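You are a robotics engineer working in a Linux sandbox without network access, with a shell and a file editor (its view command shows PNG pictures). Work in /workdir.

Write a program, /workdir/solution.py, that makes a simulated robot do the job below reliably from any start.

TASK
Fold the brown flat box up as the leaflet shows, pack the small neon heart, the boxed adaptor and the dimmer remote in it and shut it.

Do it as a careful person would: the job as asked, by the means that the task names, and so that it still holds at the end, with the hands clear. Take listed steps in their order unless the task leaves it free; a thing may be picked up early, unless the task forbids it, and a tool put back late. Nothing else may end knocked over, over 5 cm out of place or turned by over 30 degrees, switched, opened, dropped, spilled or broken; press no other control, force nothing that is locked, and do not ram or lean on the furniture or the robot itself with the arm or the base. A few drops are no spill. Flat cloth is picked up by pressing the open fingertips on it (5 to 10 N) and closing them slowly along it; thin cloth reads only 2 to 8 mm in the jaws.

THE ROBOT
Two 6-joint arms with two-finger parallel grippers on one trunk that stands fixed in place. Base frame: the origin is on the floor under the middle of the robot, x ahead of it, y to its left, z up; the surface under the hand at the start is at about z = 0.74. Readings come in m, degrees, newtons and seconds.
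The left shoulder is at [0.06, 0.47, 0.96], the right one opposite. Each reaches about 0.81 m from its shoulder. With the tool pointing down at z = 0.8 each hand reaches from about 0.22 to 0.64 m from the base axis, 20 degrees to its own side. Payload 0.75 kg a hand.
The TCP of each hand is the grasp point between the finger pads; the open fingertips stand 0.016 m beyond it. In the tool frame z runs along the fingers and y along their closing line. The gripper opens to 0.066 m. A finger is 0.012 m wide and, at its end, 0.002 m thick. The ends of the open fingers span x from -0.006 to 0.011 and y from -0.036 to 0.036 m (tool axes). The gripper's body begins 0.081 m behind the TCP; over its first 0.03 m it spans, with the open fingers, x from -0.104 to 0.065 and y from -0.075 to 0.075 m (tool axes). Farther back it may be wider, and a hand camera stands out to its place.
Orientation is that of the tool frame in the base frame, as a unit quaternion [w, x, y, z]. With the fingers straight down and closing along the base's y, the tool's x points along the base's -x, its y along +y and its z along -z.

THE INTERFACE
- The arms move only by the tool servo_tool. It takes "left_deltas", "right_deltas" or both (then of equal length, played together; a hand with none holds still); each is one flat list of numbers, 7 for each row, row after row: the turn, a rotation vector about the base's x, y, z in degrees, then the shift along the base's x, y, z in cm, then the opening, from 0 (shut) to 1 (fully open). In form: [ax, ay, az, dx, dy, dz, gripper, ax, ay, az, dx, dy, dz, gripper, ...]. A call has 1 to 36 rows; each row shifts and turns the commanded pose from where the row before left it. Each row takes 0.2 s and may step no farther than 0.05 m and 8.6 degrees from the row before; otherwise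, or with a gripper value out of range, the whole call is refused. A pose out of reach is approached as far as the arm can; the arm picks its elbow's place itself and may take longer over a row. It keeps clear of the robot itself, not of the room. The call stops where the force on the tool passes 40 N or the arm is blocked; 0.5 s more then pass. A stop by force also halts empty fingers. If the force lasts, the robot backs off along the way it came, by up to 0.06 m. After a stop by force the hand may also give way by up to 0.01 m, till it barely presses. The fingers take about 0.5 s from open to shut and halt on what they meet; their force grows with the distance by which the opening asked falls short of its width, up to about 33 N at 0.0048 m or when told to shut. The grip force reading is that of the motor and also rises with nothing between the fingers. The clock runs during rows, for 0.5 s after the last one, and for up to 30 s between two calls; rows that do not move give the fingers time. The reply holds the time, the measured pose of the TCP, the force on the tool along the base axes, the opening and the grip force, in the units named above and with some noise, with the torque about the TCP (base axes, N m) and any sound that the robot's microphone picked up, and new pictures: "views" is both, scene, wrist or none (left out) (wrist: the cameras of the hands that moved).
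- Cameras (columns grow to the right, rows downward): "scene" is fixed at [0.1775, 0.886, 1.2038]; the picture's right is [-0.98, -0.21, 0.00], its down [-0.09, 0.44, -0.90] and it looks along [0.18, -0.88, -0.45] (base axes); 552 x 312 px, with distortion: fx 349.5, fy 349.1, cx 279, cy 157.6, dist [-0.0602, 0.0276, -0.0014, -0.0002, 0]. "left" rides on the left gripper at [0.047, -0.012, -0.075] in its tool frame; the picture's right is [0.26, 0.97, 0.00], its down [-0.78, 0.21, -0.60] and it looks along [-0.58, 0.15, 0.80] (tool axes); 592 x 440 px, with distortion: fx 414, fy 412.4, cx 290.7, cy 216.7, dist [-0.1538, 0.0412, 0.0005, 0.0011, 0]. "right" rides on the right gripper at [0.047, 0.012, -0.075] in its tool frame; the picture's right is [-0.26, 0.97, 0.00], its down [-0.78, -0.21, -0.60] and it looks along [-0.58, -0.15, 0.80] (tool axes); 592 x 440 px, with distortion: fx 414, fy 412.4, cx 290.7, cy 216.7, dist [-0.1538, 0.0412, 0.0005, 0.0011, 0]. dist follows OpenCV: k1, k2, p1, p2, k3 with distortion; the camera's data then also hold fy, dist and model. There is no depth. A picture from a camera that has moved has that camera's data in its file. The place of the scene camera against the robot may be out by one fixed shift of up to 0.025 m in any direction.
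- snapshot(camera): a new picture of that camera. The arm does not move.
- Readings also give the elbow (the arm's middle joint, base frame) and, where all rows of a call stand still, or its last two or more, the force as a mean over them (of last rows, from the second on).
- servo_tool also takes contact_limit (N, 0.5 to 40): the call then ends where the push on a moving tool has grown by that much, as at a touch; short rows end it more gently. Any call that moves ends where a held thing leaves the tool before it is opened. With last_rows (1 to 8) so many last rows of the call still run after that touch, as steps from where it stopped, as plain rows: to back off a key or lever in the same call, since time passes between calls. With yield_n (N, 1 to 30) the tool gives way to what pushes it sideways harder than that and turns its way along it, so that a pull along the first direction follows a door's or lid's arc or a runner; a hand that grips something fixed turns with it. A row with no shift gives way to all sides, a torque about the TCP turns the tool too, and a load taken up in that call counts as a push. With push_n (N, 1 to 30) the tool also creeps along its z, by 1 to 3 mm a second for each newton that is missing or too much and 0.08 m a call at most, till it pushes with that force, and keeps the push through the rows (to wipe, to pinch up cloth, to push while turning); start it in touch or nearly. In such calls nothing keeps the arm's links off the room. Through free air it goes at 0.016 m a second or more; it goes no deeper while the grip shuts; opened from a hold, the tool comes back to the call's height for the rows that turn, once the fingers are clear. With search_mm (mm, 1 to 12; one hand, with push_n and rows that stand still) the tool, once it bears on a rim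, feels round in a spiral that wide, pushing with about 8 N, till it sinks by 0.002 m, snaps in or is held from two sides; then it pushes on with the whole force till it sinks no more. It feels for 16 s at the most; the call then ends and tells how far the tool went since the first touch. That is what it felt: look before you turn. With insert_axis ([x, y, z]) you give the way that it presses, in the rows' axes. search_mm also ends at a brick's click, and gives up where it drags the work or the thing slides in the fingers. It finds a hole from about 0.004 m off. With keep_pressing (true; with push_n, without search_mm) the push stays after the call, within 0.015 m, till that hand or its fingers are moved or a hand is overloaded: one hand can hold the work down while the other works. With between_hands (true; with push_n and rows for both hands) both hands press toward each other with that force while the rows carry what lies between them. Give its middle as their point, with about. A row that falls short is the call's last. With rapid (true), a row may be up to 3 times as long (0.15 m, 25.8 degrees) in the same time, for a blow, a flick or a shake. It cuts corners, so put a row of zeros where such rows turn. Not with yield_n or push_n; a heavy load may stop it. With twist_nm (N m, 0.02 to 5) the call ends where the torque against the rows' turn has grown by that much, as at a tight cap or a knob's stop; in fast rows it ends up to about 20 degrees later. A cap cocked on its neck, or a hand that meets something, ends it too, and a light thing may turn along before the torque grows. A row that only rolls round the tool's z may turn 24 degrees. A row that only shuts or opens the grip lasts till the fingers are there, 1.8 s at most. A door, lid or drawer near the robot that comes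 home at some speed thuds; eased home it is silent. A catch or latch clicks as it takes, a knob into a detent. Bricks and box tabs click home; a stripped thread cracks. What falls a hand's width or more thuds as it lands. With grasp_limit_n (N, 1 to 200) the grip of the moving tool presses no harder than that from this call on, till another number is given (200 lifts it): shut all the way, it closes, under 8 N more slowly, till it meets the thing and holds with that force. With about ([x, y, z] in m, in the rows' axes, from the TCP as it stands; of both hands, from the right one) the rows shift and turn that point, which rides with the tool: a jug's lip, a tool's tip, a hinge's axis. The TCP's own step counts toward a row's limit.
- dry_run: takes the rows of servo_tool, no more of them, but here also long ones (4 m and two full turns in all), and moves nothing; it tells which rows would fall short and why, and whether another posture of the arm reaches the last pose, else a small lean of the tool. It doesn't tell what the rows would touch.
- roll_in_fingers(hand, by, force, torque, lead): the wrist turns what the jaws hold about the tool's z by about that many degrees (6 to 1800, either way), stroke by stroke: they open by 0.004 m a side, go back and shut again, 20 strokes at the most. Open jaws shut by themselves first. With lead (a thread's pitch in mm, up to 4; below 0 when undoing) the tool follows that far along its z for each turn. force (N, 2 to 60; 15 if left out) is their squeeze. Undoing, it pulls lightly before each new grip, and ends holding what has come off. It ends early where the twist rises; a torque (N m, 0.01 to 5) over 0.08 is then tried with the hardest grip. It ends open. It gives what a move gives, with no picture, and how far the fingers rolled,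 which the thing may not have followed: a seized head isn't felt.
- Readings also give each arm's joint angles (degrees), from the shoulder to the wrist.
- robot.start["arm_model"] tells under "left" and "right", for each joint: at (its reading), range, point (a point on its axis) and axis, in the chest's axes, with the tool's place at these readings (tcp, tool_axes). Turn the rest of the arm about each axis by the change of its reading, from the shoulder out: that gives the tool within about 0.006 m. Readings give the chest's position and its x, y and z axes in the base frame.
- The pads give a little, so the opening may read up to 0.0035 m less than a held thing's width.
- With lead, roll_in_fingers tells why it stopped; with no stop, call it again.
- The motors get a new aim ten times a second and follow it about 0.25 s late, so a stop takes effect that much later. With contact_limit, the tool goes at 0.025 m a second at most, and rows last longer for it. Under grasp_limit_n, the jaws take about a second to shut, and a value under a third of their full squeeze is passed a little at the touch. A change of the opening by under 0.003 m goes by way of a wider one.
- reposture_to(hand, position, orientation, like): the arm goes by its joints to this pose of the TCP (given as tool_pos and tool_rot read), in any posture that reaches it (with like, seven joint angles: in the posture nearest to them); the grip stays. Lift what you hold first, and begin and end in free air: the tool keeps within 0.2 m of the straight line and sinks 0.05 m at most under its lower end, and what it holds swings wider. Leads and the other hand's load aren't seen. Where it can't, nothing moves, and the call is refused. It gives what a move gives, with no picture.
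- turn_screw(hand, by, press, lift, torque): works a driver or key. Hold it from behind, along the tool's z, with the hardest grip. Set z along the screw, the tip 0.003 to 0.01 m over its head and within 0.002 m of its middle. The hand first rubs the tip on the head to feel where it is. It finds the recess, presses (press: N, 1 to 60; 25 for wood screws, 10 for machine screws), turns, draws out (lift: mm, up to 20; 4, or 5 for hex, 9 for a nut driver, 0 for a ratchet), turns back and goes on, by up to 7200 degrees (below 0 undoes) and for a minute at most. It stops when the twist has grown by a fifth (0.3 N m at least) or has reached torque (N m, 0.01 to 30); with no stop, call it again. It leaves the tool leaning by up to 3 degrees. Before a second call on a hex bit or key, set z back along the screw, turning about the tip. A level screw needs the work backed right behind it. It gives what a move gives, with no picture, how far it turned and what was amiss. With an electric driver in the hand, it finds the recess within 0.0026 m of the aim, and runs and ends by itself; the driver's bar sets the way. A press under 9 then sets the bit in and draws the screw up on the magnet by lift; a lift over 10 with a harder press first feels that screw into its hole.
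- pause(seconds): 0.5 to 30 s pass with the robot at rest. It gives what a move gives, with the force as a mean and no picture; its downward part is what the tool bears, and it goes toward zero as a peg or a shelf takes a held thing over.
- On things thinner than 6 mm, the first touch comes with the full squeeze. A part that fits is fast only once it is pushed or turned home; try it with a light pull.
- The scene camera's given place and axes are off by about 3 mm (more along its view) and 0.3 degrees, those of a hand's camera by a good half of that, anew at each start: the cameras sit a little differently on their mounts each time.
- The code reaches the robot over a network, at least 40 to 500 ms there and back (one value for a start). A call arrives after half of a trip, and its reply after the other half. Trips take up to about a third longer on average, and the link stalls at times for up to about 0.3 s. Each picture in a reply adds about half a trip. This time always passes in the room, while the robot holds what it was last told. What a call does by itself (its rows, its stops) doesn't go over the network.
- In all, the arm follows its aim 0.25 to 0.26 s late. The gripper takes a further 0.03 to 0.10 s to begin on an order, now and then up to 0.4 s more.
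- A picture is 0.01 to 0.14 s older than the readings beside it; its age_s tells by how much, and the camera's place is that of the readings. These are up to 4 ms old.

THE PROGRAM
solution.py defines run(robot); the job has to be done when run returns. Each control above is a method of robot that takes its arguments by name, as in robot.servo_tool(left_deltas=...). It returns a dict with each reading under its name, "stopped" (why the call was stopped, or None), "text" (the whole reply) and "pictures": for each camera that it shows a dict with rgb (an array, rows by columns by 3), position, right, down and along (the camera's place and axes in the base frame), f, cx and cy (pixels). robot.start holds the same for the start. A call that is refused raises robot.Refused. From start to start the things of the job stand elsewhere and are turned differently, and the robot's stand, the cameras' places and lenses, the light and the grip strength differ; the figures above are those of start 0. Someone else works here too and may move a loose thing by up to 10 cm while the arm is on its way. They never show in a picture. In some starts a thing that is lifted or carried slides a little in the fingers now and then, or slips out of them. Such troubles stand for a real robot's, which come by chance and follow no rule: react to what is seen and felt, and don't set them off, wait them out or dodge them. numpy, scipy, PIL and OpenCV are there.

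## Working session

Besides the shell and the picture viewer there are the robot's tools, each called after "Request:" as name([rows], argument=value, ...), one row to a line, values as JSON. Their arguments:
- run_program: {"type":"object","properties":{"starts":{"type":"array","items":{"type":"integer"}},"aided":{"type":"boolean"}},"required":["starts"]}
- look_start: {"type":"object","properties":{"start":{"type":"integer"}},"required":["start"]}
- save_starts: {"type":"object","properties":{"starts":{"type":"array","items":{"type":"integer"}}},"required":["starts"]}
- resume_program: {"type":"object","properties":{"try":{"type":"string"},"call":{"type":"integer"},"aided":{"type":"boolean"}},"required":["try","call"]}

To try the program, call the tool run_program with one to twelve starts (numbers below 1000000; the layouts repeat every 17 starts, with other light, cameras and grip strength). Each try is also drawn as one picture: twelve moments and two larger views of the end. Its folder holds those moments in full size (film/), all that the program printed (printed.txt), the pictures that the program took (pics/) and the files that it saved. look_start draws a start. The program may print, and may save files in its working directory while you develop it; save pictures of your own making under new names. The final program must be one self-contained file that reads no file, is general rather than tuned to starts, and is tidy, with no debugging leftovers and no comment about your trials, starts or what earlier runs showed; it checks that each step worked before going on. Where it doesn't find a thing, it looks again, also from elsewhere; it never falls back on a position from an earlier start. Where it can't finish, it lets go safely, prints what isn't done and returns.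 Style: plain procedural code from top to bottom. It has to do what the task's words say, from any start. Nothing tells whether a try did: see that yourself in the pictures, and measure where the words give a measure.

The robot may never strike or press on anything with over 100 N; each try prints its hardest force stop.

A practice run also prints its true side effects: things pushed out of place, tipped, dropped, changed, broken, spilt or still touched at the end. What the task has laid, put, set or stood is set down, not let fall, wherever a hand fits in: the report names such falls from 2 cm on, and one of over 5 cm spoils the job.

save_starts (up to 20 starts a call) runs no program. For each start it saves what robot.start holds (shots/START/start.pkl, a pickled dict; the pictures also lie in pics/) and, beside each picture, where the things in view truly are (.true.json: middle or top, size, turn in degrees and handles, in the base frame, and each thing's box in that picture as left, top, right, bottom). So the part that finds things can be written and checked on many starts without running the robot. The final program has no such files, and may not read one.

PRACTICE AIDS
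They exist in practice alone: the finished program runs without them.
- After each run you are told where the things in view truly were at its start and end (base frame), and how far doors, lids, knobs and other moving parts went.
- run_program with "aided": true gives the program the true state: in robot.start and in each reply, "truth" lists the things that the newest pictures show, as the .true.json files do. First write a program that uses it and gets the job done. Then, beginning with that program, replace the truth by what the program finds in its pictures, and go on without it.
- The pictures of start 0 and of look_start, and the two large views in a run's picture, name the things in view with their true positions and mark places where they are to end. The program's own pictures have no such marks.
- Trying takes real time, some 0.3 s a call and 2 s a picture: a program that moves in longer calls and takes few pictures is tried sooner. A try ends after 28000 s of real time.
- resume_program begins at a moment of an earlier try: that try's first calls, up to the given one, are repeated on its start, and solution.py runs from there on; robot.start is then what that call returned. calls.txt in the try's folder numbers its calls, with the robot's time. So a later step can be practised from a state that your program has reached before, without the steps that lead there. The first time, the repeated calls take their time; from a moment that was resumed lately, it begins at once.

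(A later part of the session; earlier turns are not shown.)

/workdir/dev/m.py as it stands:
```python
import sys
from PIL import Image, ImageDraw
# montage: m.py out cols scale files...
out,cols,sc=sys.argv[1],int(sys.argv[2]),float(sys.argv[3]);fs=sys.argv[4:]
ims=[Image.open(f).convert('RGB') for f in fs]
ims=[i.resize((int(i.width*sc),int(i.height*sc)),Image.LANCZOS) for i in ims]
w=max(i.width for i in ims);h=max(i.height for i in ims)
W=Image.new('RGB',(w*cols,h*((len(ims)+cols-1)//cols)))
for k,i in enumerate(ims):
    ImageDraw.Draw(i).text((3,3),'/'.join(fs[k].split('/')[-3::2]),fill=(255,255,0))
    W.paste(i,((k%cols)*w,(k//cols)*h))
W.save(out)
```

```bash
cd /workdir; P=runs/085_start103/pics; python3 dev/m.py tmp/m1.png 3 0.8 $P/466_right.png $P/469_right.png $P/479_right.png $P/485_right.png $P/502_right.png $P/520_right.png $P/523_left.png $P/526_right.png $P/535_right.png $P/545_right.png $P/555_right.png; cat src/70_shut.py; cat src/60_pack.py
```

```text
# ---------------------------------------------------------------- shutting

SHUT_VIEWS = [(-60, -140, 190, (0, 0.3, -1), (-1, 1, 0)), (-20, -130, 220, (0.4, 0, -1), (-1, 0, 0)),
              (-50, -170, 210, (0.4, 0.6, -1), (-1, 1, 0))]
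LOW_VIEWS = [(-40, -130, 110, (0, 1, -1), (-1, 1, 0)), (-60, -120, 150, (0, 0.3, -1), (-1, 1, 0))] + SHUT_VIEWS


def behind(v, w=50, tilt=43, **options):
    """A waypoint for the left hand's lower fingertip behind the back wall; the upper one then leans on the lid."""
    return box_stop(0, v, w, (0, -sin(tilt), -cos(tilt)), (0, cos(tilt), -sin(tilt)), gap=66, side=33, **options)


def stand_back_wall():
    """With the right hand against the front wall, push the back wall upright and keep it so."""
    def block(v, w, **options):
        return box_stop(0, v, w, (0, 1, -1), gap=66, **options)

    look('right', TRAY_VIEWS)
    go('left', behind(310, 130, 58, swing=True), behind(290, 60, 58))
    go('right', block(-125, 95, swing=True), block(-95, 42, speed=60))
    work('right', block(-86, 42, speed=20))
    work('left', behind(200, 44, 58, speed=80), behind(130, speed=60), behind(83, speed=30, press=along(0, -1, 0) * 3))
    wait(5)
    debug_tell('behind')
    go('right', block(-115, 60, speed=60), block(-170, 170))
    expect('back', 89, 3)
    expect('lid', 50, 15)
    shaken('flap')


def on_lid(lid, tilt, **options):
    """A waypoint for the right hand's farther fingertip on the lid, near its flap."""
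    place = on(folded({'back': 90, 'lid': lid}), 'lid', 0, 258, 0)
    return stop(place, tool_axes(along(0, sin(tilt), -cos(tilt)), along(*LENGTHWISE)), 32, side=16, **options)


def tuck_flap():
    """Bend the flap in with one finger while the other brings the lid down, till the flap is behind the front wall."""
    def on_flap(lid, flap, tilt, gap, away=0, beyond=0, **options):
        place = on(folded({'back': 90, 'lid': lid, 'flap': flap}), 'flap', 0, 315.5, -away)
        axes = tool_axes(along(0, sin(tilt), -cos(tilt)), along(*LENGTHWISE))
        return stop(place + beyond * MM * along(*LENGTHWISE), axes, gap, side=-gap / 2, **options)

    lid, flap = angle('lid'), angle('flap')
    go('right', on_flap(lid, flap, 30, 50, 40, swing=True))
    settle('right', on_flap(lid, flap, 30, 50, 15), 2)
    work('right', on_flap(lid + 1, flap, 30, 50, speed=30),
         *[on_flap(lid + (60 - lid) * t, flap + (112 - flap) * t, 30 + 12 * t, 50 - 18 * t, beyond=11 * t, speed=30)
           for t in np.linspace(0, 1, 6)[1:]])
    debug_tell('bent')
    work('right', on_flap(68, 112, 43, 32, beyond=11, speed=40), on_flap(83, 110, 44, 32, beyond=11, speed=40))
    debug_tell('in')
    work('right', on_lid(85, 25, speed=30), on_lid(85, 8, speed=30))
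    debug_tell('let')


def press_lid(seconds):
    work('right', on_lid(92, 8, speed=25), on_lid(92, 8, speed=25, press=DOWN * 8))
    wait(seconds)
    lift_off('right')


def look_at_lid():
    expect('lid', 72, 14)
    expect('flap', 70, 22)
    look('right', LOW_VIEWS)


def is_shut():
    return angle('back') > 80 and angle('lid') > 84


def shut_box():
    """Bring the lid down with its wings and flap inside, and make sure that it stays down when let go."""
    shaken('back', 'lid', 'flap', by=15 if angle('back') > 60 else 4)
    look('left', LID_VIEWS, 'back', 'lid')
    if is_shut():
        return
    if strayed(LAST_PLACE):
        move_box(LAST_PLACE)
    stand_back_wall()
    for _ in range(4):
        look('right', SHUT_VIEWS, 'lid', 'flap')
        tuck_flap()
        press_lid(0.5)
        look_at_lid()
        if angle('lid') > 76:
            break
    else:
        raise Trouble('the flap does not go in')
    go('right', on_lid(60, 8, swing=True))
    press_lid(4)
    go('left', behind(110, 60), behind(150, 140))
    wait(3)
    shaken('back')
    look_at_lid()
    if not is_shut():
        raise Trouble('the lid does not stay shut')


# ---------------------------------------------------------------- packing

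SEARCH_VIEWS = [(0.44, -0.36, 120), (0.44, -0.24, 60), (0.26, -0.36, 90), (0.38, -0.18, 60), (0.34, -0.14, 90),
                (0.26, -0.42, 90), (0.5, -0.42, 60), (0.26, -0.12, 0), (0.32, -0.42, 120)]  # x, y and heading
INSIDE_VIEWS = [(-15, -100, 180, DOWN, (-1, 0, 0))] + TRAY_VIEWS
HAND_CORNERS = np.array([(65, 0, -98), (-104, 0, -98), (0, 75, -98), (0, -75, -98)]) * MM  # from the fingers' ends
PLATFORM = (0.187, 0.86)  # the hand has to keep ahead of the robot's platform, or above it
TABLE_CORNER, TABLE_CELL, TABLE_SHAPE = np.array([0.1, -0.5]), 0.003, (250, 250)


def slanted(heading, tilt, roll=1):
    """Tool axes with level jaws and the fingers tilted towards a heading; with roll 1 the camera is underneath."""
    ahead = np.array([cos(heading), sin(heading), 0])
    return tool_axes(ahead * sin(tilt) + DOWN * cos(tilt), roll * np.cross(UP, ahead))


def bearing(place):
    x, y, _ = place - W['right']['points'][0]
    return np.degrees(np.arctan2(y, x))


def viewpoint(place, axes, distance, **options):
    """A waypoint from which the right camera sees a place between the fingers."""
    return stop(place + axes @ [0.03, 0, -distance * MM], axes, 66, **options)


def can_follow(stops):
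    """Whether the right hand can follow a path from a view of its start, with some reach to spare."""
    stops = [viewpoint(stops[0]['place'], stops[0]['axes'], 75), *stops]
    corners = np.vstack([point['place'] + HAND_CORNERS @ point['axes'].T for point in stops])
    q = posture('right', stops[0])
    if q is None or np.any((corners[:, 0] < PLATFORM[0]) & (corners[:, 2] < PLATFORM[1])):
        return False
    try:
        for point in stops:
            q = straight('right', q, point, 1)[-1]
            if q[2] < np.radians(34) or np.abs(q[3]) > 1.7 or np.abs(q[5]) > 2.95:
                return False
    except Trouble:
        return False
    return True


def search_pictures():
    """Pictures of the table from one place after another."""
    make_way_for('right')
    for x, y, heading in SEARCH_VIEWS:
        go('right', stop([x, y, 1.07], slanted(heading, 0), 66, swing=True), grasp_limit_n=200)
        yield take_picture('right')


def find_thing(name):
    """A thing's place and yaw. It is looked for in the box first, then all over the table."""
    seen = spot(look_at_place(LAST_PLACE, 'right', INSIDE_VIEWS), name, at(0, 0, 0), 0.08)
    if seen and in_tray(seen[0]):
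        return seen
    for picture in search_pictures():
        seen = spot(picture, name)
        if seen:
            return seen
    raise Trouble(f'the {name} cannot be found')


def look_closely(name, place, yaw, axes):
    """Measure a thing's place from just above it, with the hand turned as it will work on it, and correct its yaw."""
    top = place + UP * THINGS[name]['top'] * MM
    go('right', viewpoint(top, axes, 130, swing=True), viewpoint(top, axes, 60))
    seen = spot(take_picture('right'), name, place, 0.04)
    if not seen or abs(sin(seen[1] - yaw)) > 0.3:
        raise Trouble(f'the {name} is not where it was')
    return seen[0], yaw + (seen[1] - yaw + 90) % 180 - 90


def in_tray(place):
    return np.all(np.abs(in_box(place)[:2]) < (96, 82))


def lies_inside(name, place, yaw):
    """Whether a thing lies in the box, clear of where the lid's wings and flap go."""
    u, v, _ = in_box(outline(name, place, yaw)).T
    return np.abs(u).max() < 88 and v.min() > -62 and v.max() < 86


def grips(place, yaw, tilts):
    """The headings, tilts and rolls with which the jaws would lie across a thing, the best first."""
    ahead = bearing(place) + (yaw - bearing(place) + 90) % 180 - 90
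    return [(heading, tilt, roll) for roll in (1, -1) for heading in (ahead, ahead + 180) for tilt in tilts]


def goal_of(name):
    return at(*THINGS[name]['goal'], CARD), np.degrees(W['x'][2]) + THINGS[name]['heading']


def way_in(name, place, heading, tilt, roll):
    """The path that takes a thing over the front wall to its place in the box, or None."""
    goal, yaw = goal_of(name)
    turned = (yaw - heading + 180) % 360 - 180
    for degrees in (turned, turned - np.copysign(360, turned)):
        path = [stop(place + (goal - place) * t + UP * height * MM, slanted(heading + degrees * t, tilt, roll))
                for t, height in ((0, 0), (0, 80), (0.25, 84), (0.5, 84), (0.75, 84), (1, 77), (1, -3))]
        if can_follow(path):
            return path
    return None


def grip_for_packing(name, place, yaw, spare):
    """The best grip that would still do if the thing lay so many mm farther off, or None."""
    farther = place + np.array([cos(bearing(place)), sin(bearing(place)), 0]) * spare * MM
    return next((grip for grip in grips(place, yaw, (14, 25, 31))
                 if way_in(name, place, *grip) and way_in(name, farther, *grip)), None)


def holds(name):
    """Make sure by the jaws' opening that a thing is between them."""
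    debug_note('jaws', width('right'))
    if not -6 < width('right') - THINGS[name]['size'][1] < 3:
        raise Trouble(f'the {name} is not in the hand')


def grasp(name, place, axes):
    _, breadth, height = THINGS[name]['size']
    settle('right', stop(place + UP * (height + 16) * MM, axes, min(66, breadth + 16), speed=80), 1.2)
    enter('right', stop(place + UP * THINGS[name]['grip'] * MM, axes, speed=40), within=10)
    set_jaws('right', 0, grasp_limit_n=24)
    holds(name)


def let_go():
    stay('right')
    place, axes = tip_pose('right')
    set_jaws('right', min(66, width('right') + 8), grasp_limit_n=200)
    go('right', stop(place + UP * 0.025, axes, speed=60), stop(place + UP * 0.085, axes))


def set_down():
    """Lower what the right hand may still hold till it rests on something, and let go of it."""
    if W['right']['grip'] == 0 and width('right') > 8:
        stay('right')
        place, axes = tip_pose('right')
        with suppress(Trouble):
            work('right', stop(np.r_[place[:2], W['x'][3]], axes, speed=50), contact_limit=18)
        let_go()


def put_in(name, place, yaw, grip):
    """Pick a thing up and lay it in the box; if it does not come down there, take it back to the table."""
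    heading, tilt, roll = grip
    place, true_yaw = look_closely(name, place, yaw, slanted(*grip))
    path = way_in(name, place, heading + true_yaw - yaw, tilt, roll)
    if not path:
        raise Trouble(f'the {name} is out of reach')
    grasp(name, place, path[0]['axes'])
    go('right', *path[1:-1])
    holds(name)
    work('right', dict(path[-1], speed=50))
    if miss('right', path[-1])[2] > 33:
        go('right', *path[-2:0:-1])
        work('right', dict(path[0], speed=50))
    debug_note('down', miss('right', path[-1]), width('right'))
    let_go()


def free_shifts(name, place, yaw):
    """Ways to slide a thing, sorted by how little else lies on them or beside the thing at their ends."""
    bare = np.zeros(TABLE_SHAPE, 'f4')
    for _, picture in zip(range(5), search_pictures()):
        colour = picture['colour']
        plain = (colour.min(2) > 0.45) & (colour.max(2) < 1.18 * colour.min(2)) & (picture['free'] > 0)
        bare = np.maximum(bare, from_above(picture, cv2.erode(plain.astype('u1'), np.ones((7, 7))),
                                           TABLE_CORNER, TABLE_CELL, TABLE_SHAPE))

    def covered(*shapes):
        mask = np.zeros(TABLE_SHAPE, 'f4')
        for corners in shapes:
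            cells = np.round((corners[:, :2] - TABLE_CORNER) / TABLE_CELL).astype('i4')
            cv2.fillConvexPoly(mask, cv2.convexHull(cells), 1)
        return mask

    corners = outline(name, place, yaw)
    fingers = place + np.array([(15, 58, 0), (-15, 58, 0), (-15, -58, 0), (15, -58, 0)]) * MM @ turn(UP, yaw).T
    clutter = (1 - bare) * (1 - cv2.dilate(covered(corners), np.ones((7, 7))))
    shifts = [np.array([cos(a), sin(a), 0]) * far * MM for a in range(0, 360, 15) for far in range(40, 221, 20)]
    costs = [np.sum(clutter * covered(np.vstack([corners, corners + shift]), fingers + shift))
             + 400 * np.linalg.norm(shift) for shift in shifts]
    return [shifts[i] for i in np.argsort(costs, kind='stable')]


def sliding_poses(place, yaw):
    """The tool's axes with which the closed fingertips could be set on a thing, the most upright first."""
    poses = [slanted(yaw + 90, 0), slanted(yaw - 90, 0)]
    poses += [slanted(bearing(place) + aside, tilt, roll) for tilt in (12, 24, 34, 42, 48)
              for aside in (0, 30, -30, 70, -70, 110, -110, 180) for roll in (1, -1)]
    return [axes for axes in poses if can_follow([stop(place, axes)])]


def slide(name, place, yaw, shifts):
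    """Slide a thing by the first of some shifts that the hand can make, with closed fingertips on its middle."""
    height = UP * THINGS[name]['size'][2] * MM
    poses = sliding_poses(place + height, yaw)
    for shift in shifts if poses else ():
        for axes in poses:
            if can_follow([stop(place + height, axes), stop(place + height + shift, axes)]):
                # From a pose that leans far the camera sees the thing too slantwise to measure it.
                if axes[:, 2] @ DOWN > cos(30) and not in_tray(place):
                    place = look_closely(name, place, yaw, axes)[0]
                begin = press_on('right', place + height, axes, 7, 2, height=110 if in_tray(place) else 60)
                debug_note('slide', shift / MM, axes[:, 2], (begin - place) / MM)
                work('right', stop(begin + shift, axes, speed=50, press=DOWN * 8 + 2 * unit(shift)))
                lift_off('right', height=70)
                return
    raise Trouble(f'the {name} cannot be reached')


def pack(name):
    """Lay a thing in the box. Where the jaws cannot take it as it lies, slide it to a better place first."""
    failures = 0
    for _ in range(10):
        try:
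            place, yaw = find_thing(name)
            if lies_inside(name, place, yaw):
                return
            grip = grip_for_packing(name, place, yaw, 8)
            if in_tray(place):
                slide(name, place, yaw, [(goal_of(name)[0] - place) * [part, part, 0] for part in (1, 0.6)])
            elif grip and failures < 2:
                put_in(name, place, yaw, grip)
            else:
                failures = 0
                slide(name, place, yaw, (shift for shift in free_shifts(name, place, yaw)
                                         if grip_for_packing(name, place + shift * 0.9, yaw, 18)))
        except Trouble as trouble:
            print('Once more, because', trouble)
            failures += 1
            set_down()
            clear_hands()
    raise Trouble(f'the {name} is not packed')


def check_contents():
    """Make sure that every thing still lies where the lid leaves room for it."""
    for name in THINGS:
        pack(name)
```

View /workdir/tmp/m1.png

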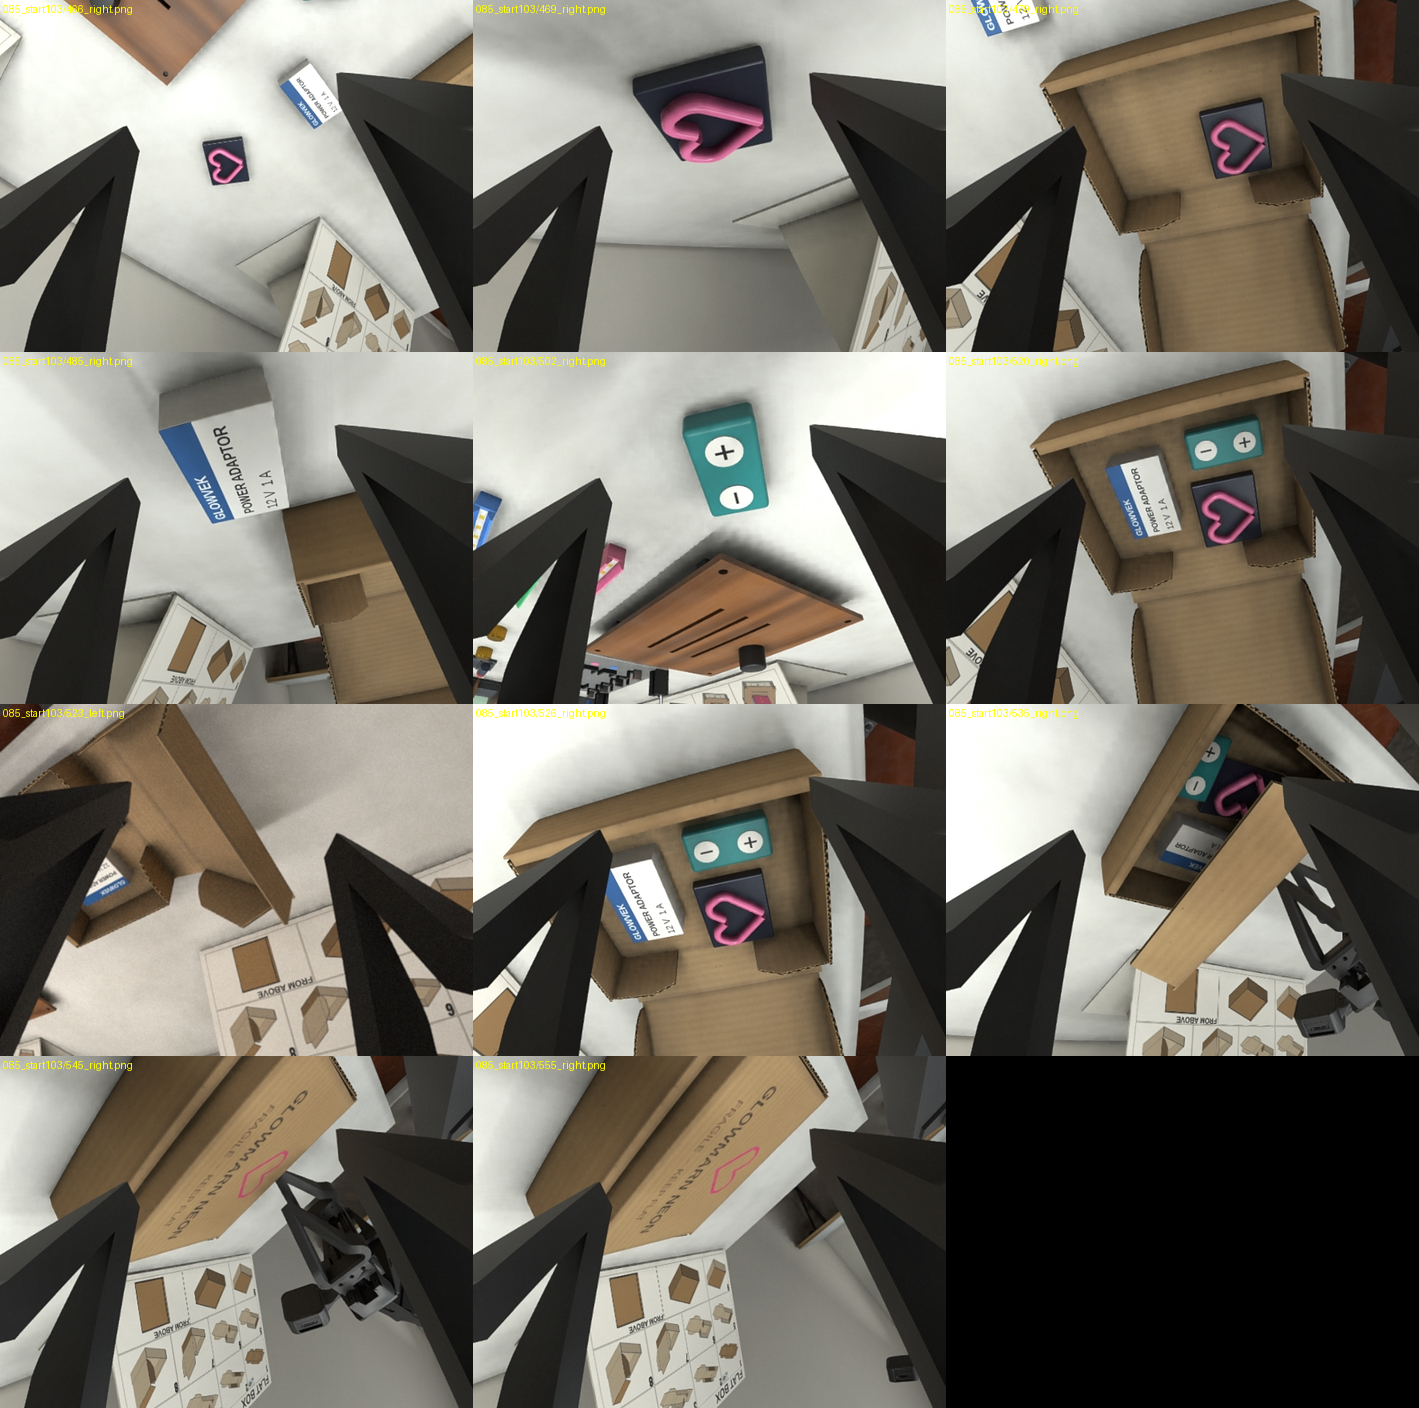

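```bash
cd /workdir; L=""; for s in 100 101 102 103 104 105 106 107 108 109 110 111; do L="$L $(ls runs/085_start$s/pics/*_right.png | tail -1)"; done; python3 dev/m.py tmp/m1.png 4 0.7 $L; ls runs/085_start103/film; sed -n 1,83p src/55_items.py
```

```text
00_0s.png
01_38s.png
02_75s.png
03_113s.png
04_162s.png
05_233s.png
06_333s.png
07_471s.png
08_656s.png
09_768s.png
10_903s.png
11_1031s.png


# ---------------------------------------------------------------- seeing the things to pack
# Each thing: its length, width and height (mm), the height that the fingertips aim for beside it, the height
# and hue (degrees) of the pattern on its top, and the place and heading that it is to have in the box.

THINGS = {
    'neon heart': {'size': (75, 58, 10), 'grip': -3, 'top': 14, 'hue': -33, 'goal': (-33, 38), 'heading': 90},
    'boxed adaptor': {'size': (78, 46, 24), 'grip': 4, 'top': 24, 'hue': -147, 'goal': (40, 2), 'heading': 90},
    'dimmer remote': {'size': (62, 34, 14), 'grip': 2, 'top': 15, 'hue': 183, 'goal': (-36, -31), 'heading': 0}}
HEART = [(2, -24), (24, -2), (28, 5), (27, 12), (22, 19), (15, 21), (9, 18), (2, 11)]


def make_pattern(name):
    """Weights for colour and for dark print, at 2 px per mm, that sum to 1 over the thing's top seen from above."""
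    colour, ink = np.zeros((2, 241, 241), 'f4')

    def pixel(x, y):
        return round(120 + 2 * x), round(120 + 2 * y)

    def patch(image, x0, y0, x1, y1, weight):
        cv2.rectangle(image, pixel(x0, y0), pixel(x1, y1), weight, -1)

    if name == 'neon heart':
        patch(colour, -40, -32, 40, 32, -0.5)
        cv2.polylines(colour, [np.array([pixel(s * x, y) for x, y in HEART]) for s in (1, -1)], False, 1, 15)
    elif name == 'boxed adaptor':
        patch(colour, -52, -23, 52, 30, -1)
        patch(colour, -39, 9, 39, 23, 1)
        patch(colour, -36, 13, 6, 19, 0.5)
        patch(ink, -36, -9, 34, 7, -0.4)
        patch(ink, -36, -4, 34, 2, 1)
    else:
        patch(colour, -38, -24, 38, 24, -0.25)
        patch(colour, -31, -17, 31, 17, 1)
        for x in (-16.5, 16.5):
            cv2.circle(colour, pixel(x, 0), 19, -2, -1)
    share = 0.3 if ink.any() else 0
    return np.dstack([(1 - share) * colour / colour[colour > 0].sum(), share * ink / max(1, ink[ink > 0].sum())])


PATTERNS = {name: make_pattern(name) for name in THINGS}


def thing_evidence(picture, name):
    """For each pixel how far it has the colour of a thing's pattern, and how far it is dark print."""
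    light = np.log(picture['colour'] + 0.08)
    colour = light @ np.exp(1j * np.radians(np.array([0, 120, 240]) - THINGS[name]['hue']))
    match = np.clip((np.abs(colour) - 0.24) / 0.12, 0, 1) * np.clip((22 - np.abs(np.angle(colour, deg=True))) / 6, 0, 1)
    ink = np.clip(cv2.morphologyEx(light.mean(2), cv2.MORPH_BLACKHAT, np.ones((15, 15))) / 0.2, 0, 1)
    return np.dstack([match, ink]) * picture['free'][..., None]


def best_match(picture, name, evidence, middle, reach, cell, yaws):
    """The score, place and yaw at which a thing's pattern fits best within reach (m) of a place."""
    half, margin = round(reach / cell), round(0.055 / cell)
    corner = middle - (half + margin) * cell
    above = from_above(picture, evidence, corner, cell, (2 * (half + margin) + 1,) * 2, THINGS[name]['top'] * MM)
    scale = 0.5 * MM / cell
    pattern, best = cv2.GaussianBlur(PATTERNS[name], (0, 0), 0.5 / scale) / scale ** 2, (-1,)
    for yaw in yaws:
        warp = cv2.getRotationMatrix2D((120, 120), -yaw, scale) + [[0, 0, margin - 120]]
        scores = cv2.matchTemplate(above, cv2.warpAffine(pattern, warp, (2 * margin + 1,) * 2), cv2.TM_CCORR)
        _, score, _, where = cv2.minMaxLoc(scores)
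        best = max(best, (score, *(middle + (np.array(where) - half) * cell), yaw))
    return best[0], np.array(best[1:3]), best[3]


def outline(name, place, yaw, height=0):
    """The corners of a thing, so many mm over the table."""
    corners = np.array([(1, 1, 0), (-1, 1, 0), (-1, -1, 0), (1, -1, 0)]) * THINGS[name]['size'] * MM / 2
    return np.r_[place[:2], W['x'][3] + height * MM] + corners @ turn(UP, yaw).T


def spot(picture, name, middle=(0.42, -0.03), reach=0.36):
    """The place on the table and the yaw of a thing that is wholly in a picture, or None."""
    evidence = thing_evidence(picture, name)
    _, place, yaw = best_match(picture, name, evidence, np.array(middle[:2]), reach, 2.5 * MM, range(0, 360, 6))
    score, place, yaw = best_match(picture, name, evidence, place, 4 * MM, 0.5 * MM, yaw + np.arange(-5., 6))
    pixels, seen = project(picture, *camera_pose(picture, W['x'])[:2], outline(name, place, yaw, THINGS[name]['top']))
    whole = seen.all() and sample(picture['free'], pixels).sum() > 2
    debug_spot(name, score, whole, place, yaw)
    return (np.r_[place, W['x'][3]], yaw) if score > 0.55 and whole else None
```

View /workdir/tmp/m1.png

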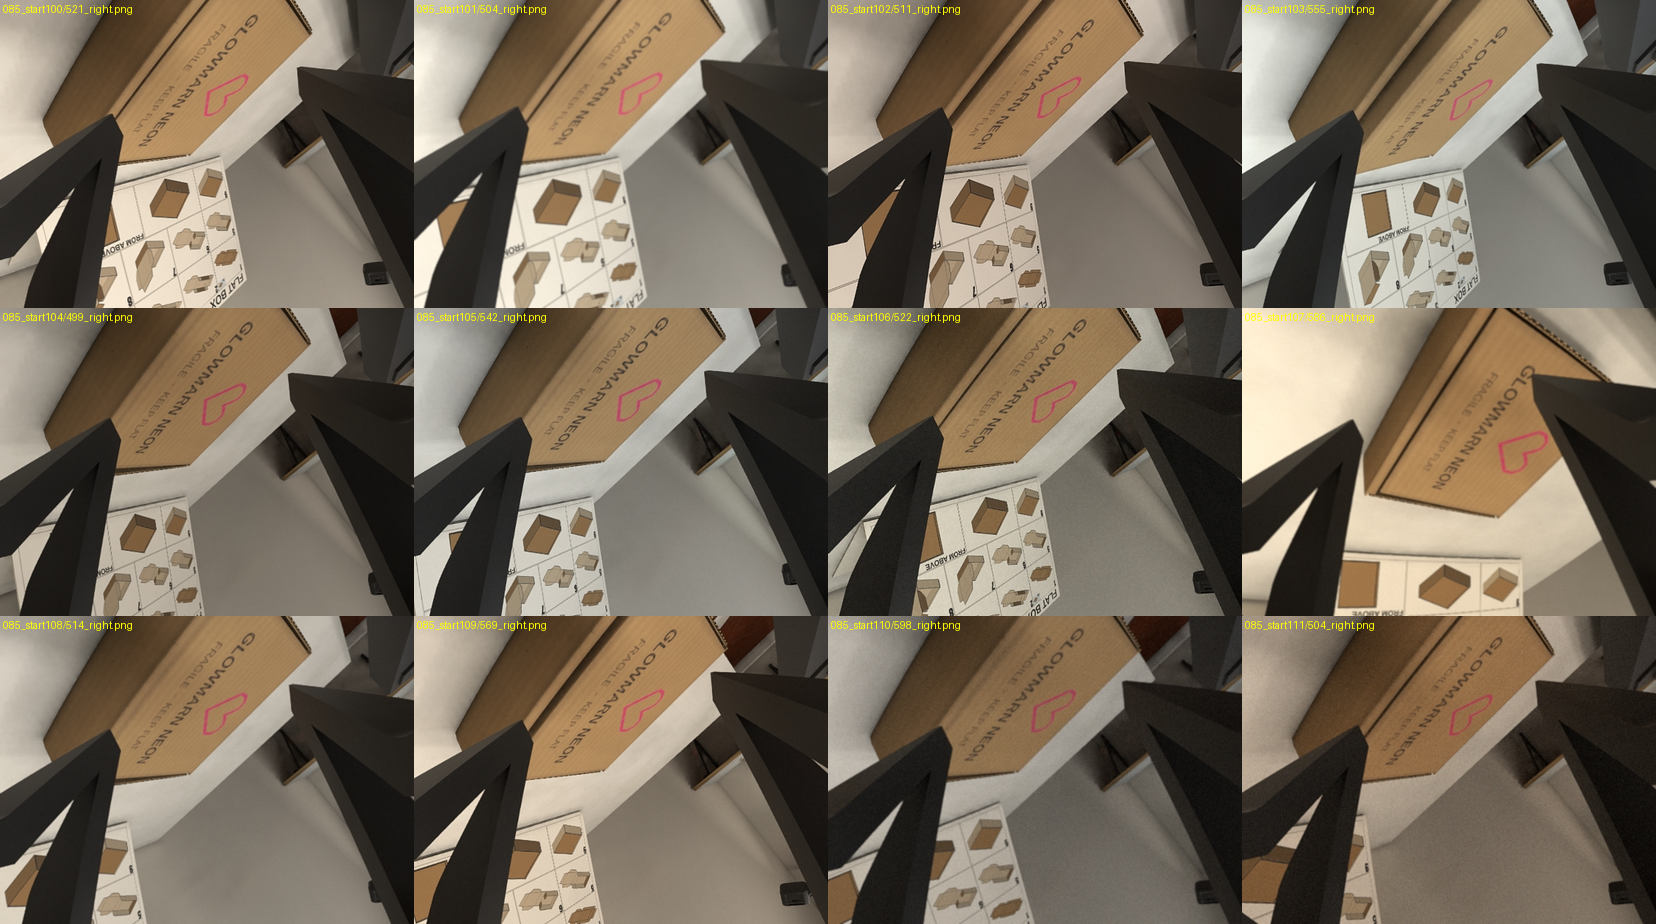

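```bash
cd /workdir; P=runs/085_start103/pics; L="$P/526_right.png $P/535_right.png $P/555_right.png"; for s in 102 109 104; do L="$L $(ls runs/085_start$s/pics/*_right.png | tail -4 | sed -n '1p;2p;4p')"; done;  python3 dev/m.py tmp/m1.png 3 0.9 $L; cat src/20_model.py
```

```text
# ---------------------------------------------------------------- the box
# Box frame: origin on the table under the middle of the floor panel, v towards the lid, u across.
# Each panel: parent, a point on its crease, the crease's axis and the flat outline (mm).

CARD = 3.0


def mirrored(half):
    return half + [(-u, v) for u, v in reversed(half)]


def make_panels():
    panels = {
        'floor': (None, (0, 0), (1, 0), mirrored([(96.5, -81.7), (96.5, 81.7)])),
        'front': ('floor', (0, -81.7), (-1, 0), mirrored([(96.5, -134.7), (96.5, -81.7)])),
        'top': ('front', (0, -134.7), (-1, 0), mirrored([(93.3, -141.6), (93.6, -134.7)])),
        'inner': ('top', (0, -141.6), (-1, 0), mirrored([(91, -192.8), (93.3, -141.6)])),
        'back': ('floor', (0, 81.7), (1, 0), mirrored([(96.5, 81.7), (96.5, 134.7)])),
        'lid': ('back', (0, 134.7), (1, 0), mirrored([(92.2, 134.7), (92.2, 287.5)])),
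        'flap': ('lid', (0, 287.5), (1, 0), mirrored([(87.5, 287.5), (75.6, 333)]))}
    ear = [(99, 78.3), (147.8, 78.3), (147.8, 118.5), (137.8, 138.4), (99, 138.4)]
    wing = [(92.2, 140), (97.9, 141.1), (113, 151.5), (126.3, 169.8), (137.1, 190.8), (137.1, 264), (92.2, 281.8)]
    tab = [(35.5, -192.8), (36.5, -195.8), (69, -195.8), (70, -192.8)]
    side = [(96.5, -78.3), (149.7, -78.3), (149.7, 78.3), (96.5, 78.3)]
    for s, tag in ((1, '+'), (-1, '-')):
        panels['side' + tag] = ('floor', (96.5 * s, 0), (0, -s), [(u * s, v) for u, v in side][::s])
        panels['front ear' + tag] = ('side' + tag, (0, -78.3), (-1, 0), [(u * s, -v) for u, v in ear][::-s])
        panels['back ear' + tag] = ('side' + tag, (0, 78.3), (1, 0), [(u * s, v) for u, v in ear][::s])
        panels['wing' + tag] = ('lid', (92.2 * s, 0), (0, -s), [(u * s, v) for u, v in wing][::s])
        panels['tab' + tag] = ('inner', (0, -192.8), (-1, 0), [(u * s, v) for u, v in tab][::s])
    return panels


PANELS = make_panels()
CREASES = list(PANELS)[1:]
CORNERS = {name: np.array([(u, v, CARD / 2) for u, v in panel[3]]) * MM for name, panel in PANELS.items()}


def faces(corners):
    """The outward normals of a panel's faces, and their distances from the origin."""
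    normals = np.array([unit(np.cross(b - a, UP)) for a, b in zip(corners, np.roll(corners, -1, 0))])
    return np.vstack([normals, UP, -UP]), np.r_[np.sum(normals * corners, 1), CARD * MM, 0]


def rim(corners):
    """Points along the edges of both faces of a panel, and the edges' directions there."""
    points, ways = [], []
    for a, b in zip(corners, np.roll(corners, -1, 0)):
        count = int(np.linalg.norm(b - a) / (4 * MM))
        for t in (np.arange(count) + 0.5) / count:
            points += [a + (b - a) * t + UP * CARD / 2 * MM * side for side in (-1, 1)]
            ways += [unit(b - a)] * 2
    return np.array(points), np.array(ways)


FACES = {name: faces(corners) for name, corners in CORNERS.items()}
RIMS = {name: rim(corners) for name, corners in CORNERS.items()}

# Layout of the estimate: box x, y, yaw, table height; for each hand its joints' zero errors
# and its camera's mounting error; the creases' angles; the play of the arm in one picture.
BOX, POSE = slice(0, 4), slice(0, 3)
ZEROS = {'left': slice(4, 10), 'right': slice(16, 22)}
MOUNT = {'left': slice(10, 16), 'right': slice(22, 28)}
ANGLE = {name: 28 + i for i, name in enumerate(CREASES)}
PLAY = slice(28 + len(CREASES), 34 + len(CREASES))
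SIZE = PLAY.stop


def box_frame():
    return W['x'][[0, 1, 3]], spin(W['x'][2] * UP)


def angle(name):
    return np.degrees(W['x'][ANGLE[name]])


def sided(name, s):
    """The name of the panel of that kind on the side s (1 or -1) of the box."""
    return name + ('+' if s > 0 else '-')


def at(u, v, w):
    """The place in the room of a point given in mm in the box frame."""
    origin, axes = box_frame()
    return origin + axes @ np.array([u, v, w]) * MM


def in_box(place):
    origin, axes = box_frame()
    return (place - origin) @ axes / MM


def along(u, v, w):
    """The direction in the room of a direction in the box frame."""
    return box_frame()[1] @ unit([u, v, w])


def panel_frames(x):
    """For each panel the rigid motion (matrix, shift) from flat coordinates (m) to the room.
    x is one estimate or a stack of them."""
    frames = {'floor': (Rotation.from_rotvec(x[..., 2:3] * UP).as_matrix(), x[..., [0, 1, 3]])}
    for name in CREASES:
        parent, point, axis, _ = PANELS[name]
        pivot = np.array([*point, CARD / 2]) * MM
        fold = Rotation.from_rotvec(x[..., ANGLE[name], None] * np.array([*axis, 0])).as_matrix()
        matrix, shift = frames[parent]
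        frames[name] = (matrix @ fold, shift + (matrix @ (pivot - fold @ pivot)[..., None])[..., 0])
    return frames


def folded(angles):
    """The panels' frames if some creases stood at other angles (degrees)."""
    x = W['x'].copy()
    for name, degrees in angles.items():
        x[ANGLE[name]] = np.radians(degrees)
    return panel_frames(x)


def on(frames, name, u, v, w):
    """The place in the room of a point of a panel, given in mm as it lies in the flat blank."""
    matrix, shift = frames[name]
    return matrix @ np.array([u, v, w]) * MM + shift
```

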